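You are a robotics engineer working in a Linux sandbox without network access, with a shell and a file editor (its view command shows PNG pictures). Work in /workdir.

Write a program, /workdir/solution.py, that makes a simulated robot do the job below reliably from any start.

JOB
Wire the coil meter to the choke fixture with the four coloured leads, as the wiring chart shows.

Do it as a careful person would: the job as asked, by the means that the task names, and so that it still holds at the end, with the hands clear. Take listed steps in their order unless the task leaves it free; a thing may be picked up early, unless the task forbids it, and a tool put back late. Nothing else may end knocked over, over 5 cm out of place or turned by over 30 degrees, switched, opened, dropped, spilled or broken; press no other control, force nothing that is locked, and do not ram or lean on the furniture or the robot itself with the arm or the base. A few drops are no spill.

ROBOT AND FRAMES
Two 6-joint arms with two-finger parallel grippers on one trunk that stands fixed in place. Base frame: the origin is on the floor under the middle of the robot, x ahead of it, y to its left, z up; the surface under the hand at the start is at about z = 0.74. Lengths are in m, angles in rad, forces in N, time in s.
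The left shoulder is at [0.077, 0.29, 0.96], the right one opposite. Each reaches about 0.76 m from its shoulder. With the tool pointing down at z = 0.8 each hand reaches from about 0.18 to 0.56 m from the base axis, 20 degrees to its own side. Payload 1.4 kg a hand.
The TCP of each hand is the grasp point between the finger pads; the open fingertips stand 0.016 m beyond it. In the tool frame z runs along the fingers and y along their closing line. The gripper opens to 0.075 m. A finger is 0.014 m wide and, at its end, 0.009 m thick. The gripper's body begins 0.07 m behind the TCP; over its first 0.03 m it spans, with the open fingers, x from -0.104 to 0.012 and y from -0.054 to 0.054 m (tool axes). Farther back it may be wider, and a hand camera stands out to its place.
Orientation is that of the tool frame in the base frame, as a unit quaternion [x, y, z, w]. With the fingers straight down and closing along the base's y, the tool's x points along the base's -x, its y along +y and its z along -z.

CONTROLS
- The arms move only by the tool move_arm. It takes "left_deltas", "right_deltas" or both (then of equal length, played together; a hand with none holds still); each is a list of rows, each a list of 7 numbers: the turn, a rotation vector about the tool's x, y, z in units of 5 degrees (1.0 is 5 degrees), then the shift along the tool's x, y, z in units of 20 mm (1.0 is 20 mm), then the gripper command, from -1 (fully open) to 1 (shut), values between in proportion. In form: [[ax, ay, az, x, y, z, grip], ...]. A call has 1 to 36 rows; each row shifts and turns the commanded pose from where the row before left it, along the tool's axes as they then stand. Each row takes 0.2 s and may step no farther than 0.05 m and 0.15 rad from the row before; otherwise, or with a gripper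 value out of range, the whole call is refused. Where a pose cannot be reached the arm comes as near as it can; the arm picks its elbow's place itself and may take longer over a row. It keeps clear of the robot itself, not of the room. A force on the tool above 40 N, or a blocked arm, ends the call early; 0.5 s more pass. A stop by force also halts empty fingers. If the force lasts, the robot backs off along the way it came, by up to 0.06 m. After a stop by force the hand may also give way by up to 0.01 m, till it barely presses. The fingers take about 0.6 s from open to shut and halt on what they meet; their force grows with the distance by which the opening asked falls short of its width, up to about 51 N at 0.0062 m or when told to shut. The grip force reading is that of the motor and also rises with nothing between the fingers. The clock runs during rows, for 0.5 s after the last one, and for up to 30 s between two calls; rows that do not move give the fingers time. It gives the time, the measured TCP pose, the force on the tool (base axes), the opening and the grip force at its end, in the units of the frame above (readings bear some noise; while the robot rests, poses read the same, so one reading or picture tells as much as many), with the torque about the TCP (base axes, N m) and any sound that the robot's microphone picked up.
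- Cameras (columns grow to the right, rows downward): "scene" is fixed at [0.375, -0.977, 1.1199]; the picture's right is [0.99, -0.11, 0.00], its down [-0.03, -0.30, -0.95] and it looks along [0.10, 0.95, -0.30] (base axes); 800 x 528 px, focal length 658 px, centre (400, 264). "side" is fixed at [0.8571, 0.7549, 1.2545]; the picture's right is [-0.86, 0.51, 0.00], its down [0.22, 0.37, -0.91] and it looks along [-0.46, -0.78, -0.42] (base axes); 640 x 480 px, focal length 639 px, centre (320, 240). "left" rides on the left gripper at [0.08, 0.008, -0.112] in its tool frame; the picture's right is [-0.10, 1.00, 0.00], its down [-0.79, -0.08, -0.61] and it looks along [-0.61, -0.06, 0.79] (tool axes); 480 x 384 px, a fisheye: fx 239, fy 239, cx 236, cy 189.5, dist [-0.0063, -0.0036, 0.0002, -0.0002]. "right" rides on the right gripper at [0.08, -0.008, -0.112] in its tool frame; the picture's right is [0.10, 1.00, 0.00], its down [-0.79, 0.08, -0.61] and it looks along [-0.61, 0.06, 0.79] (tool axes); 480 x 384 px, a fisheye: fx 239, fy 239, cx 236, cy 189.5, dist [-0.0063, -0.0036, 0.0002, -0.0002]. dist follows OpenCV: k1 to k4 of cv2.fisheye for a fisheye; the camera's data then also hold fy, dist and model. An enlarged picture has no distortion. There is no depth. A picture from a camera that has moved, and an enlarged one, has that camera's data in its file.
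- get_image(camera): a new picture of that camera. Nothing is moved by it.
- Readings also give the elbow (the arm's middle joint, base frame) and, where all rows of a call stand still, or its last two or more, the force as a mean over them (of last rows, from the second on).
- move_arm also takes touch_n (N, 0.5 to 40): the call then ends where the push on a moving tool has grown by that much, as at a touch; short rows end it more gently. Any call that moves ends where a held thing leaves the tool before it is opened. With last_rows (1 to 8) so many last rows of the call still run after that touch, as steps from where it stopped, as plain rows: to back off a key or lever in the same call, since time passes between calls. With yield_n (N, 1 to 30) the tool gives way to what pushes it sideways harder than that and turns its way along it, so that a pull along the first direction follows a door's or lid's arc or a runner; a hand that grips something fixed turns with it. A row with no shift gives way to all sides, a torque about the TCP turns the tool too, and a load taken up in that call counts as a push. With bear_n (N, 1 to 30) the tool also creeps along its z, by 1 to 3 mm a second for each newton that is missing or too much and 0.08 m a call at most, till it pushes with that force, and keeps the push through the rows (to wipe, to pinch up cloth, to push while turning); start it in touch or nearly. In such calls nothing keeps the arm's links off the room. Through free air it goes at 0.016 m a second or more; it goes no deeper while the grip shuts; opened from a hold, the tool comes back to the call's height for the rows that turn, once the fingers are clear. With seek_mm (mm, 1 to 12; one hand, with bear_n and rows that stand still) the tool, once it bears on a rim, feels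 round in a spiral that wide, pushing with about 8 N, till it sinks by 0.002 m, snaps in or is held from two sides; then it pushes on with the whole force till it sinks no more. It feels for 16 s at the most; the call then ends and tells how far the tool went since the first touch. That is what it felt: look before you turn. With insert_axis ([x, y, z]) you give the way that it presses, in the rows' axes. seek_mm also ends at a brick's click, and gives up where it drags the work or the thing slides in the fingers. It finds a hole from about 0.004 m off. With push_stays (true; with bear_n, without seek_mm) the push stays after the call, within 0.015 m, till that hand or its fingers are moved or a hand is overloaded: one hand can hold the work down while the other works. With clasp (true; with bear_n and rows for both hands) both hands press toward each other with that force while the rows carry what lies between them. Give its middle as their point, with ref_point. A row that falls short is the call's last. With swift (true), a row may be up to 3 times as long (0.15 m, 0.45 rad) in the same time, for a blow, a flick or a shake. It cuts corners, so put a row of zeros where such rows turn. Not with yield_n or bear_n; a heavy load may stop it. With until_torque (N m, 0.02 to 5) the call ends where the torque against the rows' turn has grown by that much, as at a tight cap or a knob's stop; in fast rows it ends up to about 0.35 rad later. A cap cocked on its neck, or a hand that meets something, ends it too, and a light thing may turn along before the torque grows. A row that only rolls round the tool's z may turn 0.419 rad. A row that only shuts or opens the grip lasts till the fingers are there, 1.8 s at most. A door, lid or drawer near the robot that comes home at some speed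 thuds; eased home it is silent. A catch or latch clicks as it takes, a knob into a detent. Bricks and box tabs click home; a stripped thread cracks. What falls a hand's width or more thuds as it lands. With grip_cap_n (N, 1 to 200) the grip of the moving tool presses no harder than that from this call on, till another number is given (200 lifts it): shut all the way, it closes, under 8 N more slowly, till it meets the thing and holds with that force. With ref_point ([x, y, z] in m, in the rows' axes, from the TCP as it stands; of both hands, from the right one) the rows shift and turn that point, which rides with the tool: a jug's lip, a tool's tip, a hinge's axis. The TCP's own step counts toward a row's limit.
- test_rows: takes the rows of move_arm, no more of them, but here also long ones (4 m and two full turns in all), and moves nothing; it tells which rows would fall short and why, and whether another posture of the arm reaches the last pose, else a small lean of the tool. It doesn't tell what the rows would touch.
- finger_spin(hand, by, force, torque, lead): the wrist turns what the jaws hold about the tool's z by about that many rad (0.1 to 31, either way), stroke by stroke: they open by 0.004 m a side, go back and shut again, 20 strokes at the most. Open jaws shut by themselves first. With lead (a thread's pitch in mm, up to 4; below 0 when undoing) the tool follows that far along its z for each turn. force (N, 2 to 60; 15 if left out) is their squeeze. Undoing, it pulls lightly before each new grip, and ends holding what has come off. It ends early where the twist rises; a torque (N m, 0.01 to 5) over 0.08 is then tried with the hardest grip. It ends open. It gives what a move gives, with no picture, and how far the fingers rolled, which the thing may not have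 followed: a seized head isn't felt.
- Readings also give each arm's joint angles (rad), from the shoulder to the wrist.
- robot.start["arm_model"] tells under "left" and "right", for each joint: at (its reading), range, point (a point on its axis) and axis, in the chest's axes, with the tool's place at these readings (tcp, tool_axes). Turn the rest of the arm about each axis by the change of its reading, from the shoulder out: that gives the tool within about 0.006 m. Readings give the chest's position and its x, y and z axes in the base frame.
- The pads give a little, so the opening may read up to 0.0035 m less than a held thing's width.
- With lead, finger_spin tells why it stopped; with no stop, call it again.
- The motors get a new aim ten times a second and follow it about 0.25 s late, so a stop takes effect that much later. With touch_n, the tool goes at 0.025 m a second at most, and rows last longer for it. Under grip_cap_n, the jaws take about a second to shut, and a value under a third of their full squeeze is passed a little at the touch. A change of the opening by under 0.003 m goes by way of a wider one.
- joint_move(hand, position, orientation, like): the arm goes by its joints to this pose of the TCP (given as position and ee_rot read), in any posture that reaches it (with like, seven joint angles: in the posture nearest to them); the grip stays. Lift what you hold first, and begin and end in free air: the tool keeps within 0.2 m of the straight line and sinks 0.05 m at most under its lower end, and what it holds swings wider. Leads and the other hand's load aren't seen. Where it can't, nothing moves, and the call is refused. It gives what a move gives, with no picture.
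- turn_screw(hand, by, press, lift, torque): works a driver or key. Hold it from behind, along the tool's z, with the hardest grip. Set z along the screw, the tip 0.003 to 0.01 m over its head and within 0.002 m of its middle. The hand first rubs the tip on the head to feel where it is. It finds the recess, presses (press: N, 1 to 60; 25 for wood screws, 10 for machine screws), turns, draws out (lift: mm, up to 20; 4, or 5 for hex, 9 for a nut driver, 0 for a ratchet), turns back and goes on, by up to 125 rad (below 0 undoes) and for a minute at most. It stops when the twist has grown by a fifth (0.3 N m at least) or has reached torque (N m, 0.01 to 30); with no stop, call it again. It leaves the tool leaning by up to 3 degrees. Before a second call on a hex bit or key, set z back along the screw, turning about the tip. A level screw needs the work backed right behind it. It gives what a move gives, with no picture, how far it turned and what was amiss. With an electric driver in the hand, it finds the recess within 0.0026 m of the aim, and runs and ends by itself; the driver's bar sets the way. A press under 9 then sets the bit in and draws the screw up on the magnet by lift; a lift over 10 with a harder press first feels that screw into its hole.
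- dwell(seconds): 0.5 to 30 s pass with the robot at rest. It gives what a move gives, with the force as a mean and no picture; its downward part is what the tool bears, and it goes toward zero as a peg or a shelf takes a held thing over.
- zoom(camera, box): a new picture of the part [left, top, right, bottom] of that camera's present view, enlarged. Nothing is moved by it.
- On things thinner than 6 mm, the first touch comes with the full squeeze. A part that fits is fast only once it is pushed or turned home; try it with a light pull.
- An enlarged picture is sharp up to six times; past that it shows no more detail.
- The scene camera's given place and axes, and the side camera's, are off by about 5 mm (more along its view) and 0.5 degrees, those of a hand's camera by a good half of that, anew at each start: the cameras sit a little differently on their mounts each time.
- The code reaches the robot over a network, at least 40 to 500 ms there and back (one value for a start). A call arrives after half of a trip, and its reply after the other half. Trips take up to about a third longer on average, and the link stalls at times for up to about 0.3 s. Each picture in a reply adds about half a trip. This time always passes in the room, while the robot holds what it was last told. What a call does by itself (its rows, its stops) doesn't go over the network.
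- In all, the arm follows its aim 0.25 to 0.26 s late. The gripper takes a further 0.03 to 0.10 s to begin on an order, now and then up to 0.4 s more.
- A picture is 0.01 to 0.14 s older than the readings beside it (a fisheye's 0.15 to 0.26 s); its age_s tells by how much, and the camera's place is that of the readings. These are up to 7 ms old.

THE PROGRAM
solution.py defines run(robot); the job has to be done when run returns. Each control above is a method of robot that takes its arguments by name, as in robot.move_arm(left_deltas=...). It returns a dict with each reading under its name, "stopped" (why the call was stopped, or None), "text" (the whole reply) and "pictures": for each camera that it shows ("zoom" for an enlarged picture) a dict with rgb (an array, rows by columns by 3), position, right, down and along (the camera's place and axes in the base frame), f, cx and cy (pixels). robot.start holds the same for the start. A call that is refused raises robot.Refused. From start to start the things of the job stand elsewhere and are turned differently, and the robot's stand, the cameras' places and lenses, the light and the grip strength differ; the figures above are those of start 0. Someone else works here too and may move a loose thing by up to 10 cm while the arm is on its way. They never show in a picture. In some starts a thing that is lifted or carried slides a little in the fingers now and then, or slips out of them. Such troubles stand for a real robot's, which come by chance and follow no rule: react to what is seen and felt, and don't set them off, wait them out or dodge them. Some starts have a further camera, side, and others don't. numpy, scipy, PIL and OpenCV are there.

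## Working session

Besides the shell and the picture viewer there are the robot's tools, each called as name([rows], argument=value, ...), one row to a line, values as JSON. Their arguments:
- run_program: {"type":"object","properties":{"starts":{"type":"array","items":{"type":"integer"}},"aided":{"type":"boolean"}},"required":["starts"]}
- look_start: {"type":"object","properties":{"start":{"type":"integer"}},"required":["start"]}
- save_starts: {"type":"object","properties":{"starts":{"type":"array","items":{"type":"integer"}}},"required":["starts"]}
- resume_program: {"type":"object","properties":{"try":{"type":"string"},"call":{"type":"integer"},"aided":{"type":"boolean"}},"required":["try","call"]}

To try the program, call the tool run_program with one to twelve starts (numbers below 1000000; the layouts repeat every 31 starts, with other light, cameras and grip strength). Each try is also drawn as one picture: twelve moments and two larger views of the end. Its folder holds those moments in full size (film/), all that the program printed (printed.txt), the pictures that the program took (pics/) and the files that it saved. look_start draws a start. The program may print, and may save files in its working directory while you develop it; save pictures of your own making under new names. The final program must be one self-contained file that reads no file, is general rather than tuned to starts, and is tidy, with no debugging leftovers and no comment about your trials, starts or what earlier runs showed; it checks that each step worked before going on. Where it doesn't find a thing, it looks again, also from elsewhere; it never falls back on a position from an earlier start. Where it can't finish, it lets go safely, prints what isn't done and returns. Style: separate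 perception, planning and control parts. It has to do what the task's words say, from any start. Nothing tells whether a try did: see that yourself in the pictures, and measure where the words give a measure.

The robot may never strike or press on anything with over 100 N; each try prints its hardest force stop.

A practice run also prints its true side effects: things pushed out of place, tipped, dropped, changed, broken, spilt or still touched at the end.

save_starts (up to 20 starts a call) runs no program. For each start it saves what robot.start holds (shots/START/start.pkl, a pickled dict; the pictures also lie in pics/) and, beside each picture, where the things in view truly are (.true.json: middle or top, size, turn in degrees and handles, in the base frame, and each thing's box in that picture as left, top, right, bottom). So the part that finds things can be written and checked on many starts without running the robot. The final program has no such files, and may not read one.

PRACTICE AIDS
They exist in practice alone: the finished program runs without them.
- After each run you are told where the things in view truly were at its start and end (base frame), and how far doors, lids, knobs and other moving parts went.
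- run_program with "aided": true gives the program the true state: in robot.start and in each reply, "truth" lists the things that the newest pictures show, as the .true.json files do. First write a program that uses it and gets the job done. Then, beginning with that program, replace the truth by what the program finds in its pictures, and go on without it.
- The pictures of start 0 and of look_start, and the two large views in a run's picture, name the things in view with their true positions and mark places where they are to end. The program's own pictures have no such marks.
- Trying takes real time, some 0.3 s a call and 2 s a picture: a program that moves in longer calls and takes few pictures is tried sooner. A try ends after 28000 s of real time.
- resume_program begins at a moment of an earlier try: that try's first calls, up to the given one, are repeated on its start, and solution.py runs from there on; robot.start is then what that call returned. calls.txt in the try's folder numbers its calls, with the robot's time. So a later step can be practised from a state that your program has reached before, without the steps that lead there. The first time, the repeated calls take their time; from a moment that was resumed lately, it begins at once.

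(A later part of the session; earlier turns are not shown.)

View /workdir/tmp/a.png

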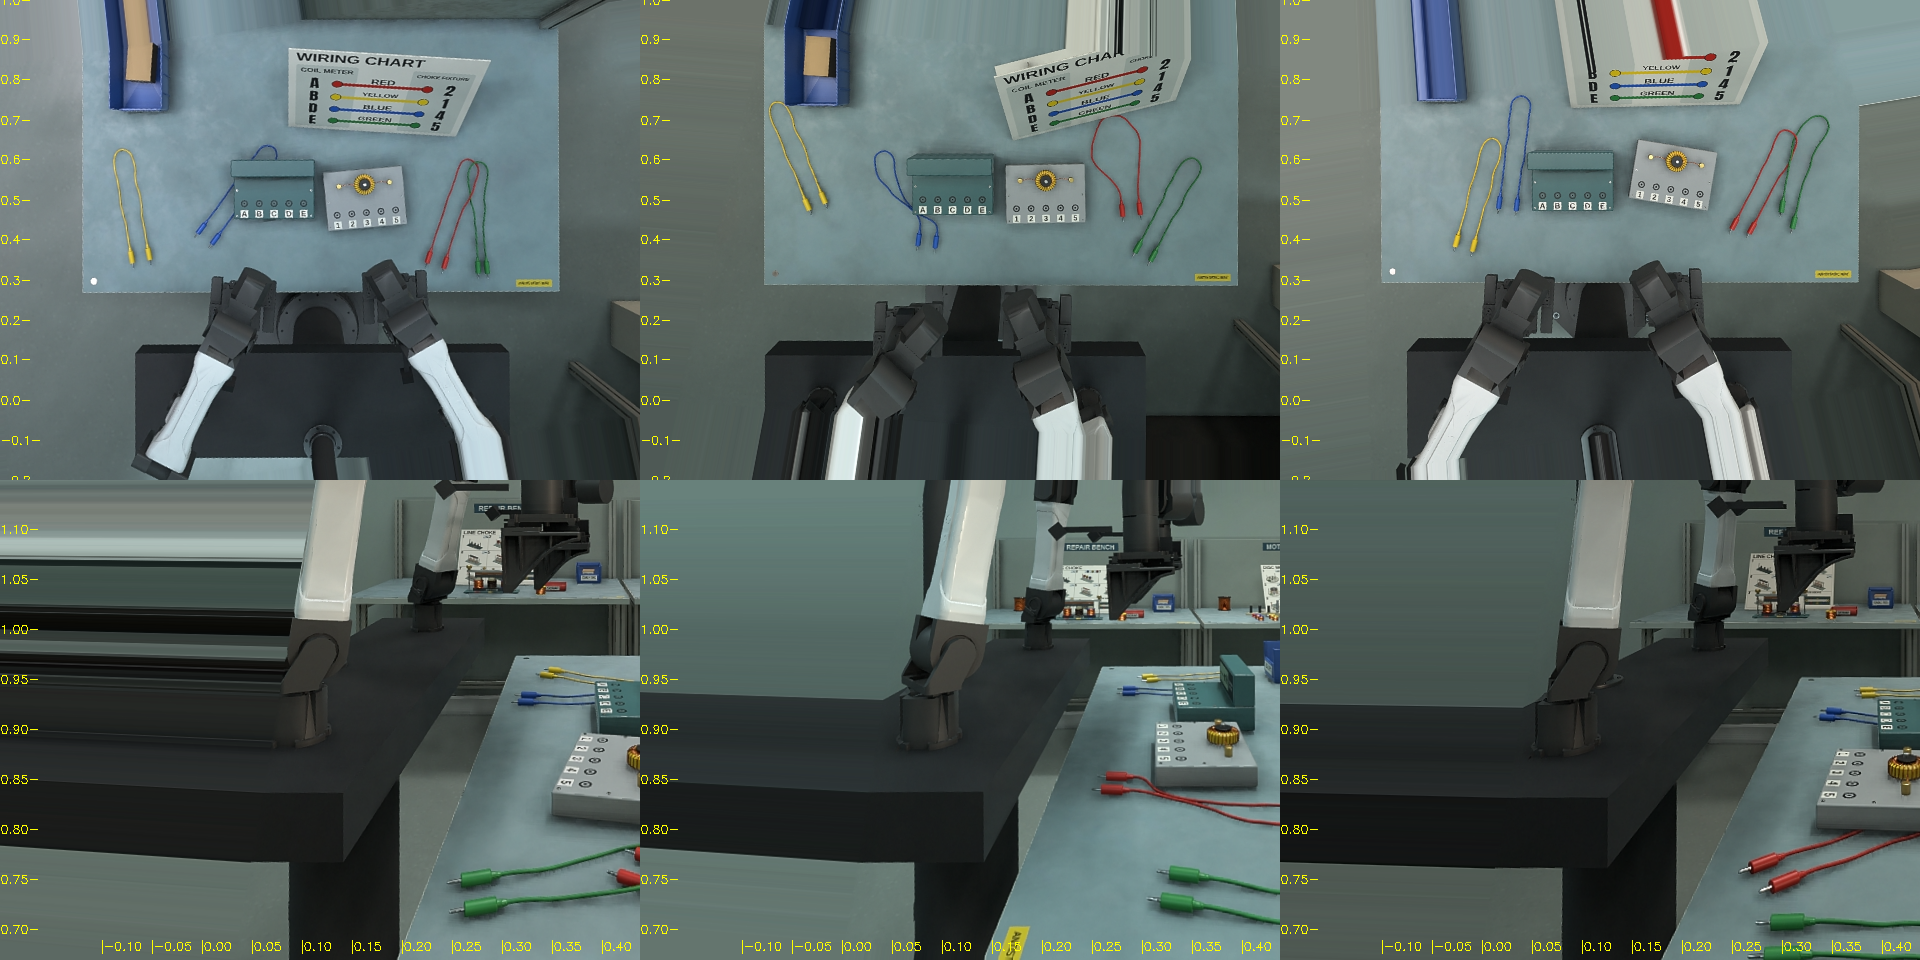

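```bash
cd /workdir; ls -la . src tmp runs | head -120; cat src/p00_head.py; cat src/p10_view.py
```

```text
.:
total 36
drwxr-xr-x  8 agent agent 4096 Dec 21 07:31 .
drwxr-xr-x 22 root  root  4096 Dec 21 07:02 ..
drwxr-xr-x  2 agent agent 4096 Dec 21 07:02 pics
drwxr-xr-x  9 agent agent 4096 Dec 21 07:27 runs
drwxr-xr-x 33 agent agent 4096 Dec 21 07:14 shots
-rw-r--r--  1 agent agent 1384 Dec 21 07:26 solution.py
drwxr-xr-x  2 agent agent 4096 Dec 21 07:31 src
drwxr-xr-x  3 agent agent 4096 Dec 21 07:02 start0
drwxr-xr-x  3 agent agent 4096 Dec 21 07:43 tmp

runs:
total 36
drwxr-xr-x 9 agent agent 4096 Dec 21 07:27 .
drwxr-xr-x 8 agent agent 4096 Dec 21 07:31 ..
drwxr-xr-x 4 agent agent 4096 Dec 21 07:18 003_start0
drwxr-xr-x 4 agent agent 4096 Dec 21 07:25 004_start0
drwxr-xr-x 4 agent agent 4096 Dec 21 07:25 004_start2
drwxr-xr-x 4 agent agent 4096 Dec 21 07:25 004_start21
drwxr-xr-x 4 agent agent 4096 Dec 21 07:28 005_start10
drwxr-xr-x 4 agent agent 4096 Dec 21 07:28 005_start2
drwxr-xr-x 4 agent agent 4096 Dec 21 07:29 005_start27

src:
total 20
drwxr-xr-x 2 agent agent 4096 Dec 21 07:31 .
drwxr-xr-x 8 agent agent 4096 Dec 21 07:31 ..
-rw-r--r-- 1 agent agent 2391 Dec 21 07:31 p00_head.py
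-rw-r--r-- 1 agent agent 5784 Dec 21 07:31 p10_view.py

tmp:
total 3792
drwxr-xr-x 3 agent agent    4096 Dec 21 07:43 .
drwxr-xr-x 8 agent agent    4096 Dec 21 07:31 ..
drwxr-xr-x 2 agent agent    4096 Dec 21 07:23 __pycache__
-rw-r--r-- 1 agent agent 1859204 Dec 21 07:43 a.png
-rw-r--r-- 1 agent agent 1391929 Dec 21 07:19 b.png
-rw-r--r-- 1 agent agent    2061 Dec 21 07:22 base.py
-rw-r--r-- 1 agent agent    1637 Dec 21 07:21 cam.py
-rw-r--r-- 1 agent agent  292101 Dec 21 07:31 f11.png
-rw-r--r-- 1 agent agent  280165 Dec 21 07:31 f23.png
-rw-r--r-- 1 agent agent    2484 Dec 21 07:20 kin.py
-rw-r--r-- 1 agent agent     640 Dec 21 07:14 mont.py
-rw-r--r-- 1 agent agent    3853 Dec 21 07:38 off.pkl
-rw-r--r-- 1 agent agent    3464 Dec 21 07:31 t1.py
-rw-r--r-- 1 agent agent    2245 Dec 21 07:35 t2.py
-rw-r--r-- 1 agent agent    3606 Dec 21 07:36 t3.py
-rw-r--r-- 1 agent agent    1383 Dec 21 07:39 t4.py
-rw-r--r-- 1 agent agent    2431 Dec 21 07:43 t5.py
"""Wire the coil meter to the choke fixture with four leads, as the wiring chart shows."""
from collections import namedtuple

import cv2
import numpy as np
from scipy.spatial.transform import Rotation

cv2.setNumThreads(1)

# ======================================================================
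# Geometry
# ======================================================================

UP = np.array([0.0, 0.0, 1.0])


def unit(v):
    return v / (np.linalg.norm(v, axis=-1, keepdims=True) + 1e-12)


def rotation(vector):
    """Rotation matrix of a rotation vector."""
    return cv2.Rodrigues(np.asarray(vector, float))[0]


def rotation_vector(matrix):
    return Rotation.from_matrix(matrix).as_rotvec()


def turn_onto(a, b):
    """The smallest rotation that takes the direction a to the direction b."""
    axis = np.cross(a, b)
    return rotation(unit(axis) * np.arctan2(np.linalg.norm(axis), np.dot(a, b)))


def angle_between(a, b):
    return float(np.arccos(np.clip(np.dot(unit(a), unit(b)), -1.0, 1.0)))


def heading(v):
    return float(np.arctan2(v[1], v[0]))


def bearing(angle):
    """The level unit vector with this heading."""
    return np.array([np.cos(angle), np.sin(angle), 0.0])


def wrap(angle):
    return (angle + np.pi) % (2 * np.pi) - np.pi


class Pose:
    """A rigid placement: position p and axes R (as columns)."""

    def __init__(self, p, R=None):
        self.p = np.array(p, float)
        self.R = np.eye(3) if R is None else np.array(R, float)

    def __matmul__(self, other):
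        return Pose(self.apply(other.p), self.R @ other.R)

    def apply(self, points):
        return np.asarray(points) @ self.R.T + self.p

    def local(self, points):
        return (np.asarray(points) - self.p) @ self.R

    def inverse(self):
        return Pose(-self.p @ self.R, self.R.T)

    def shifted(self, shift):
        return Pose(self.p + shift, self.R)

    def turned(self, turn, about):
        return Pose(about + turn @ (self.p - about), turn @ self.R)

    def towards(self, other, share):
        turn = rotation(share * rotation_vector(other.R @ self.R.T))
        return Pose(self.p + share * (other.p - self.p), turn @ self.R)

    def gap(self, other):
        """Distance and angle to another pose."""
        return (float(np.linalg.norm(other.p - self.p)),
                float(np.linalg.norm(rotation_vector(other.R @ self.R.T))))


# ======================================================================
# Perception: pictures
# ======================================================================

class View:
    """A picture with its camera model; the camera's axes are right, down, along."""

    def __init__(self, data):
        u, _, vt = np.linalg.svd(np.array([data["right"], data["down"], data["along"]], float).T)
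        self.pose = Pose(data["position"], u @ vt)
        self.f = float(data["f"])
        self.focal = np.array([self.f, data.get("fy", self.f)], float)
        self.centre = np.array([data["cx"], data["cy"]], float) - 0.5
        self.fisheye = np.array(data["dist"], float) if data.get("model") == "fisheye" else None
        self.rgb = np.asarray(data["rgb"], np.float32)
        self.green = np.ascontiguousarray(self.rgb[..., 1])
        self.size = np.array(self.rgb.shape[1::-1])

    def _stretch(self, angle):
        k, a = self.fisheye, angle * angle
        return 1 + a * (k[0] + a * (k[1] + a * (k[2] + a * k[3])))

    def project(self, points):
        q = self.pose.local(points)
        if self.fisheye is None:
            plane = q[..., :2] / np.maximum(q[..., 2:], 1e-4)
        else:
            radius = np.linalg.norm(q[..., :2], axis=-1, keepdims=True) + 1e-12
            angle = np.minimum(np.arctan2(radius, q[..., 2:]), 1.8)
            plane = q[..., :2] / radius * angle * self._stretch(angle)
        return plane * self.focal + self.centre

    def rays(self, pixels):
        plane = (np.asarray(pixels, float) - self.centre) / self.focal
        if self.fisheye is None:
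            q = np.concatenate([plane, np.ones_like(plane[..., :1])], -1)
        else:
            radius = np.linalg.norm(plane, axis=-1, keepdims=True) + 1e-12
            angle = radius
            for _ in range(4):
                angle = radius / self._stretch(angle)
            q = np.concatenate([plane / radius * np.sin(angle), np.cos(angle)], -1)
        return unit(q) @ self.pose.R.T

    def on_level(self, pixels, height):
        rays = self.rays(pixels)
        return self.pose.p + rays * (height - self.pose.p[2]) / np.minimum(rays[..., 2:], -0.02)

    def shows(self, pixels, margin=2):
        return np.all((pixels >= margin) & (pixels <= self.size - 1 - margin), axis=-1)

    def scale_at(self, point):
        """Pixels per metre at a point."""
        q = self.pose.local(point)
        return self.f / (np.linalg.norm(q) if self.fisheye is not None else max(q[2], 1e-3))


def sample(image, pixels):
    """Values of an image at a two-dimensional array of pixel positions."""
    pixels = np.asarray(pixels, np.float32)
    return cv2.remap(image, pixels[..., 0], pixels[..., 1], cv2.INTER_LINEAR,
                     borderMode=cv2.BORDER_REPLICATE)


def find_edges(image, pixels, normals, reach):
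    """The clearest rise in value along each normal: its offset and its height."""
    offsets = np.arange(-reach - 2, reach + 2.01, 0.5)
    profile = sample(image, pixels[:, None] + offsets[None, :, None] * normals[:, None])
    rise = cv2.GaussianBlur(profile[:, 2:] - profile[:, :-2], (7, 1), 1.3)
    offsets = offsets[1:-1]
    favour = np.exp(-0.5 * (offsets / (reach + 1.0)) ** 2)
    best = np.argmax((rise * favour)[:, 2:-2], axis=1) + 2
    rows = np.arange(len(best))
    for _ in range(2):
        best = np.clip(best + np.argmax([rise[rows, best + k] for k in (-1, 0, 1)], axis=0) - 1,
                       1, len(offsets) - 2)
    before, peak, after = (rise[rows, best + k] for k in (-1, 0, 1))
    fine = np.clip(0.5 * (after - before) / np.maximum(2 * peak - before - after, 1e-6), -1, 1)
    is_peak = (peak >= before) & (peak >= after)
    return offsets[best] + 0.5 * fine, np.where(is_peak, np.maximum(peak, 0), 0)


def fit_outline(view, image, outline, guess, spread, reaches, least_rise):
    """Move a modelled thing until its outline lies on the picture's edges.

    outline(pose) gives points, their tangents, the directions in which the image's value
    rises, and weights. spread holds the doubt in the guess: three shifts, three turns,
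    along the thing's own axes. Returns the pose and which of the points met an edge.
    """
    pose, met = guess, None
    for reach in reaches:
        points, tangents, rising, weights = outline(pose)
        pixels = view.project(points)
        along = unit(view.project(points + 1e-4 * tangents) - pixels)
        normals = along[:, ::-1] * [1, -1]
        side = np.sum((view.project(points + 1e-4 * rising) - pixels) * normals, axis=1)
        normals *= np.where(side < 0, -1, 1)[:, None]
        offsets, rise = find_edges(image, pixels, normals, reach)
        trust = weights * view.shows(pixels) * np.clip(rise / least_rise - 0.5, 0, 1)

        arms = points - pose.p
        moves = [np.tile(axis, (len(points), 1)) for axis in pose.R.T]
        moves += [np.cross(axis, arms) for axis in pose.R.T]
        slopes = np.stack([np.sum((view.project(points + 1e-5 * m) - pixels) * normals, axis=1)
                           for m in moves], axis=1) / 1e-5
        drift = np.r_[(pose.p - guess.p) @ pose.R, rotation_vector(pose.R @ guess.R.T) @ pose.R]
        stiffness = 1 / np.asarray(spread) ** 2
        step, left = np.zeros(6), offsets
        for tolerance in reach * np.array([1.0, 0.6, 0.4, 0.3]) + 0.15:
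            w = trust / (1 + (left / tolerance) ** 2) ** 2 / max(tolerance, 0.7) ** 2
            step = np.linalg.solve((slopes.T * w) @ slopes + np.diag(stiffness),
                                   slopes.T @ (w * offsets) - stiffness * drift)
            left = offsets - slopes @ step
        pose = pose @ Pose(step[:3], rotation(step[3:]))
        met = (trust > 0.3 * weights) & (weights > 0) & (np.abs(left) < 1.2)
    return pose, met
```

```bash
cd /workdir; cat tmp/kin.py; cat tmp/base.py; cat tmp/t1.py; cat tmp/t3.py; cat solution.py
```

```text
import numpy as np, pickle
from scipy.spatial.transform import Rotation as Rot
def rotm(v):
    a=np.linalg.norm(v)
    if a<1e-12: return np.eye(3)
    x,y,z=v/a; K=np.array([[0,-z,y],[z,0,-x],[-y,x,0]])
    return np.eye(3)+np.sin(a)*K+(1-np.cos(a))*K@K
class Arm:
    def __init__(s,m,chest):
        idx=[i for i,r in enumerate(m['range']) if r[1]>r[0]]
        s.at=np.array(m['at'])[idx]; s.rng=np.array(m['range'])[idx]
        s.pt=np.array(m['point'])[idx]+chest; s.ax=np.array(m['axis'])[idx]; s.ax/=np.linalg.norm(s.ax,axis=1)[:,None]
        s.tcp=np.array(m['tcp'])+chest; s.R0=np.array(m['tool_axes']).T
    def fk(s,q,full=False):
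        R=np.eye(3); t=np.zeros(3); P=[];A=[]
        for i in range(6):
            P.append(R@s.pt[i]+t); A.append(R@s.ax[i])
            Ri=rotm(s.ax[i]*(q[i]-s.at[i]))
            t=R@(s.pt[i]-Ri@s.pt[i])+t; R=R@Ri
        p=R@s.tcp+t; Rt=R@s.R0
        return (p,Rt,np.array(P),np.array(A)) if full else (p,Rt)
    def ik(s,p,R,q0,it=60):
        q=q0.copy()
        for k in range(it):
            pc,Rc,P,A=s.fk(q,True)
            e=np.r_[p-pc,0.3*Rot.from_matrix(R@Rc.T).as_rotvec()]
            if np.linalg.norm(e)<2e-4: return q,True
            J=np.vstack([np.cross(A,pc-P).T,0.3*A.T])
            dq=J.T@np.linalg.solve(J@J.T+1e-4*np.eye(6),e)
            dq*=min(1,0.4/np.abs(dq).max())
            q=np.clip(q+dq,s.rng[:,0],s.rng[:,1])
        return q,False
def tool(az,tilt):
    # tilt>0: fingers lean away from the camera side
    return rotm(np.array([0,0,az]))@rotm(np.array([0,-tilt,0]))@np.diag([-1.,1,-1])
if __name__=='__main__':
    d=pickle.load(open('/workdir/shots/0/start.pkl','rb'))
    L=Arm(d['arm_model']['left'],np.array(d['chest position']))
    print(L.fk(np.array([0.445, 0.585, 1.496, 1.061, 1.571, 0.447])))
    p,R,P,A=L.fk(np.array([0,0,np.pi/2,0,np.pi/2,0]),True); print(p,R.round(3),P.round(4),A.round(3),sep='\n')
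    print(tool(0,np.radians(60))[:,2])
    for name,tilt,z,azs in [('pick -30',-30,0.755,[0,-30,30]),('pick 0',0,0.757,[0]),('pick +25',25,0.757,[0]),('insert 60',60,0.81,[0,-30])]:
      for az in azs:
        print(name,'az',az)
        for x in np.arange(0.60,0.19,-0.05):
            s=''
            for y in np.arange(0.6,-0.41,-0.05):
                b=np.arctan2(0.3-y,x-0.06)
                q,ok=L.ik(np.array([x,y,z]),tool(np.radians(az),np.radians(tilt)),np.array([b,0.9,1.5,0.5,1.57,b*0.8]))
                s+=' #' if ok else ' .'
            print(f'{x:.2f}',s)
import numpy as np, time, pickle, sys
sys.path.insert(0,'/workdir/tmp')
from scipy.spatial.transform import Rotation as Rot
from kin import *
from cam import *
np.set_printoptions(precision=4,suppress=True,linewidth=200)
LOG=[]
class Hand:
    def __init__(s,robot,side):
        s.robot=robot; s.side=side; s.read(robot.start); s.cp=s.p.copy(); s.cR=s.R.copy(); s.grip=-1.0
    def read(s,r):
        s.r=r; s.p=np.array(r[s.side+'_position']); s.R=Rot.from_quat(r[s.side+'_ee_rot']).as_matrix(); s.q=np.array(r[s.side+'_joint angles'])
        s.w=r[s.side+'_grip_width']; s.F=np.array(r[s.side+'_force'])
    def rows(s,p,R,step=0.03,turn=0.12,n=1):
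        rv=Rot.from_matrix(s.cR.T@R).as_rotvec(); n=max(n,int(np.ceil(max(np.linalg.norm(p-s.cp)/step,np.linalg.norm(rv)/turn))))
        out=[]; d=(p-s.cp)/n; Rc=s.cR
        for i in range(n):
            out.append([*(rv/n/np.radians(5)),*(Rc.T@d/0.02),s.grip]); Rc=Rc@rotm(rv/n)
        return [[float(x) for x in r] for r in out]
    def go(s,p,R=None,step=0.03,turn=0.12,n=1,tag='',still=0,**kw):
        R=s.cR if R is None else R; p=np.array(p,float); t=time.time()
        rows=s.rows(p,R,step,turn,n)+[[0,0,0,0,0,0,s.grip]]*still
        r=s.robot.move_arm(**{s.side+'_deltas':rows},**kw); s.read(r); s.cp=p; s.cR=R
        print(f'{tag} clk {r["clock"]} p',s.p,'err mm',((s.p-p)*1000).round(1),'deg',np.degrees(Rot.from_matrix(s.R@R.T).as_rotvec()).round(1),'F',s.F,'w',s.w,r[s.side+'_gripper_force'],'q',s.q[[0,1,3,4,5,6]],r['stopped'],f'{time.time()-t:.1f}s',flush=True)
        if r['stopped'] or kw: print('    TEXT',[l for l in r['text'].split('\n') if not l.startswith(('left_','right_','chest','clock'))])
        return r
    def width(s,w): s.grip=float(np.clip(1-2*w/0.075,-1,1))
    def pic(s,box=None,tag=''):
        r=s.robot.get_image(camera=s.side) if box is None else s.robot.zoom(camera=s.side,box=box)
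        LOG.append((tag,s.side,s.p,s.R,s.q,s.w,r)); pickle.dump(LOG,open('log.pkl','wb'))
        return r
def truth(r,name): return [t for t in r['truth'] if t['name']==name]
import sys,pickle; 
exec(open('/workdir/src/p00_head.py').read()+open('/workdir/src/p10_view.py').read())
np.set_printoptions(precision=4,suppress=True,linewidth=200)
def panel_edges():
    P=[];T=[];N=[]
    for i in range(5):
        y=(2-i)*0.036
        for a in np.arange(4)*np.pi/2:
            n=bearing(a); t=np.cross(UP,n)
            for s in np.linspace(-0.0065,0.0065,6):
                P.append(np.array([-0.025,y,0])+0.009*n+s*t);T.append(t);N.append(-n)
        for r,sg,k in ((0.0085,1,24),(0.00525,-1,12)):
                n=bearing(a); P.append(np.array([0,y,0])+r*n);T.append(np.cross(UP,n));N.append(sg*n)
    return np.array(P),np.array(T),np.array(N)
P,T,N=panel_edges()
def outline(pose): return pose.apply(P),T@pose.R.T,N@pose.R.T,np.ones(len(P))
def coarse(v,pose):
    px=v.project(pose.apply(P)); q=v.project(pose.apply(P+1e-4*T)); al=unit(q-px); n=al[:,::-1]*[1,-1]
    n*=np.sign(np.sum((v.project(pose.apply(P+1e-4*N))-px)*n,1))[:,None]
    g=cv2.GaussianBlur(v.green,(0,0),1.5); gx=cv2.Sobel(g,cv2.CV_32F,1,0)/8; gy=cv2.Sobel(g,cv2.CV_32F,0,1)/8
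    m=np.hypot(gx,gy)+3; gx/=m; gy/=m
    best=(-1,)
    c=px.mean(0)
    for a in np.radians(np.arange(-6,7,1.5)):
      for sc in (0.92,0.96,1,1.04,1.08):
        M=np.array([[np.cos(a),-np.sin(a)],[np.sin(a),np.cos(a)]])*sc
        pp=(px-c)@M.T+c; lo=np.floor(pp.min(0)).astype(int); sz=np.ceil(pp.max(0)).astype(int)-lo+1
        tx=np.zeros(sz[::-1],np.float32); ty=tx.copy(); ii=np.round(pp-lo).astype(int)
        np.add.at(tx,(ii[:,1],ii[:,0]),n[:,0]); np.add.at(ty,(ii[:,1],ii[:,0]),n[:,1])
        pad=200; s=cv2.matchTemplate(np.pad(gx,pad),tx,cv2.TM_CCORR)+cv2.matchTemplate(np.pad(gy,pad),ty,cv2.TM_CCORR)
        r=45; w=s[lo[1]+pad-r:lo[1]+pad+r,lo[0]+pad-r:lo[0]+pad+r]
        if w.size==0: continue
        k=np.unravel_index(w.argmax(),w.shape)
        if w[k]>best[0]: best=(w[k],pp+[k[1]-r,k[0]-r],a,sc)
    rays=v.rays(best[1]); old=unit(pose.apply(P)-v.pose.p)
    Rr=Rotation.align_vectors(rays,old)[0].as_matrix()
    ps=pose.turned(Rr,v.pose.p); return Pose(v.pose.p+(ps.p-v.pose.p)/best[3],ps.R),best[0]/len(P)
if __name__=='__main__':
  for st in (10,2,27):
    L=pickle.load(open(f'/workdir/runs/005_start{st}/log.pkl','rb'))
    for k,(tag,side,p,R,q,w,r) in enumerate(L):
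        if 'zoom' not in r['pictures']: continue
        if tag=='fixed': tag='coil meter' if k<4 else 'choke fixture'
        v=View(r['pictures']['zoom']); m=[t for t in r['truth'] if t['name']==tag]
        if not m: continue
        m=m[0]; az=np.radians(m['yaw']+90)
        c=np.array(m['centre'])-0.035*bearing(az); c[2]=0.785 if tag=='coil meter' else 0.770
        true=Pose(c,rotation(az*UP)); g,sc=coarse(v,true)
        ps,met=fit_outline(v,v.green,outline,g,[.02]*3+[.1]*3,[4,4,3,2,2,1.5,1.5],4)
        s=f'{st} {tag[:3]} {side} sc {sc:.2f} met {met.mean():.2f} rot {np.degrees(rotation_vector(true.R@ps.R.T)).round(1)} dpanel {((true.p-ps.p)*1000).round(1)}'
        if p is not None:
            E=true@ps.inverse(); s+=f' dTCP {((E.apply(p)-p)*1000).round(1)} rot_tool {np.degrees(rotation_vector(E.R)@R).round(1)} q {q[[0,1,3,4,5,6]].round(2)}'
        print(s)
        if st==10 and k in (11,23):
            a,b=np.meshgrid((np.arange(1100)-549.5)*.0002,(np.arange(350)-49.5)*.0002)
            im=sample(v.rgb,v.project(ps.apply(np.stack([a*0-0.0375,-a,-b],-1)))); cv2.imwrite(f'/workdir/tmp/f{k}.png',im[:,:,::-1])
import sys,pickle,json
exec(open('/workdir/src/p00_head.py').read()+open('/workdir/src/p10_view.py').read())
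from scipy.optimize import least_squares
np.set_printoptions(precision=2,suppress=True,linewidth=200)
def local_view(d,tool):
    v=View(d); v.pose=tool.inverse()@v.pose; v.img=np.log(v.rgb.max(2)+15)*50; return v
shots=[]
for st in range(31):
    d=pickle.load(open(f'shots/{st}/start.pkl','rb'))
    for side in ('left','right'):
        tool=Pose(d[side+'_position'],Rotation.from_quat(d[side+'_ee_rot']).as_matrix())
        shots.append(((st,side),local_view(d['pictures'][side],tool),0.075,0.3))
for run in ('004_start0','004_start2','004_start21','005_start10','005_start2','005_start27'):
    for tag,side,p,R,q,w,r in pickle.load(open(f'runs/{run}/log.pkl','rb')):
        if 'zoom' in r['pictures'] and tag!='fixed' and w>0.03: shots.append(((int(run.split('start')[1]),side),local_view(r['pictures']['zoom'],Pose(p,R)),w,1))
# polyline, mm: outer base, kink, tip outer, tip inner front, tip inner rear, rear edge
def poly(m): return np.array([[10,m[0],-35],[8.3,m[1],m[2]],[m[3],m[4],16],[m[3],0,16],[m[5],0,16],[m[6],0,-14]])/1000
def outline_of(m,w):
    K=poly(m); P=[];T=[];N=[]
    for s in (-1,1):
        for i,k,n in ((0,12,(0,1,0)),(1,12,(0,1,0)),(2,2,(0,0,1)),(4,12,(-1,0,1))):
            a,b=[K[j]*[1,s,1]+[0,s*w/2,0] for j in (i,i+1)]
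            for t in (np.linspace(.12,.88,k) if k>2 else (.4,.6)): P.append(a+t*(b-a));T.append(unit(b-a));N.append(np.array(n)*[1,s,1] if i!=4 else np.array([0,-s,0]))
    return np.array(P),np.array(T),np.array(N,float)
def normals(v,P,T,N):
    px=v.project(P); al=unit(v.project(P+1e-4*T)-px); n=al[:,::-1]*[1,-1]
    return px,n*np.sign(np.sum((v.project(P+1e-4*N)-px)*n,1))[:,None]
m=np.array([17,8.5,-9,6,2,-1,-27.])
keys=sorted({s[0] for s in shots}); off={}
for key,v,w,wt in shots:
    if key in off: continue
    P,T,N=outline_of(m,w); best=(-1,)
    g=cv2.GaussianBlur(v.img,(0,0),1.0); px,n=normals(v,P,T,N)
    d=unit(-v.pose.p); e=np.cross(d,[0,1,0])
    G=np.array([a*d+b*e+c*np.array([0,1,0]) for a in np.arange(-.018,.019,.002) for b in np.arange(-.01,.0101,.001) for c in np.arange(-.01,.0101,.001)])
    pp=v.project(P[None]+G[:,None]); sc=np.clip(sample(g,pp+1.5*n)-sample(g,pp-1.5*n),-20,20).mean(1)
    off[key]=G[sc.argmax()]
for it,reach in enumerate((4,3,2,2)):
    obs=[]
    for key,v,w,wt in shots:
        P,T,N=outline_of(m,w); px,n=normals(v,P+off[key],T,N); o,r=find_edges(v.img,px,n,reach*max(1,round(v.f/250)))
        ok=v.shows(px)&(r>5); obs.append((key,v,w,px+o[:,None]*n,n,ok*wt))
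    def res(x):
        mm=x[:7]; O=x[7:].reshape(-1,3)/1000; out=[O.ravel()*1000/4*0.15,O.mean(0)*1000*3]; C={}
        for key,v,w,e,n,ok in obs:
            if w not in C: C[w]=outline_of(mm,w)[0]
            out.append(ok*np.sum((v.project(C[w]+O[keys.index(key)])-e)*n,1))
        return np.concatenate(out)
    r=least_squares(res,np.r_[m,np.array([off[k] for k in keys]).ravel()*1000],loss='cauchy',f_scale=0.5,max_nfev=6)
    m=r.x[:7]; off=dict(zip(keys,r.x[7:].reshape(-1,3)/1000)); print(m,np.median(np.abs(r.fun[r.fun!=0])))
O=np.array(list(off.values()))*1000; print(O.mean(0),O.std(0),np.abs(O).max(0))
pickle.dump(off,open('tmp/off.pkl','wb'))
tiles=[]
for key,v,w,wt in [shots[12],shots[6],shots[65],shots[66],shots[-1]]+[shots[-9]]:
    im=v.rgb.astype(np.uint8).copy(); 
    for p in v.project(outline_of(m,w)[0]+off[key]): cv2.circle(im,tuple(np.round(p).astype(int).tolist()),1,(255,0,0),-1)
    tiles.append(im[:,:,::-1])
sys.path.insert(0,'tmp'); from mont import mont
mont(tiles,'tmp/a.png',3)
import sys; sys.path.insert(0,'/workdir/tmp')
from base import *
def run(robot):
    sys.stdout=open('log.txt','w')
    T=robot.start; H=Hand(robot,'left'); G=Hand(robot,'right')
    def zoom_at(cam,P,half):
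        c=Cam(T['pictures'][cam]); uv=c.project(P); h=half*c.f/np.linalg.norm(P-c.p)
        r=robot.zoom(camera=cam,box=[int(uv[0]-h),int(uv[1]-h*.7),int(uv[0]+h),int(uv[1]+h*.7)]); LOG.append(('fixed',cam,None,None,None,None,r))
    for name,A in (('coil meter',H),('choke fixture',G)):
        m=truth(T,name)[0]; c=np.array(m['centre']); az=np.radians(m['yaw']+90); d=np.array([np.cos(az),np.sin(az),0])
        S=c-0.036*d; S[2]=0.78
        home=A.cp.copy(),A.cR.copy()
        for cam in ('scene','side'):
            if cam in T['pictures']: zoom_at(cam,c,0.13)
        for tilt,dist,daz in ((-25,0.22,0),(0,0.21,0.3),(0,0.2,-0.3),(30,0.2,0),(60,0.17,0)):
            R=tool(az+daz,np.radians(tilt)); v=R@np.array([-0.3,0,0.95]); v/=np.linalg.norm(v)
            if tilt>=30: v=R@np.array([-0.15,0,0.95]); v/=np.linalg.norm(v)
            p=S-dist*v-R@np.array([0.08,0,-0.112]); p[2]=max(p[2],0.865)
            A.go(p,R,tag=f'{name} {tilt}')
            r=A.pic(tag=name); cm=Cam(r['pictures'][A.side]); uv=cm.project(S)
            h=min(uv[1],120); A.pic([int(uv[0]-125),max(0,int(uv[1]-125)),int(uv[0]+125),int(uv[1]+125)],tag=name)
        A.go(*home,tag='home')
```

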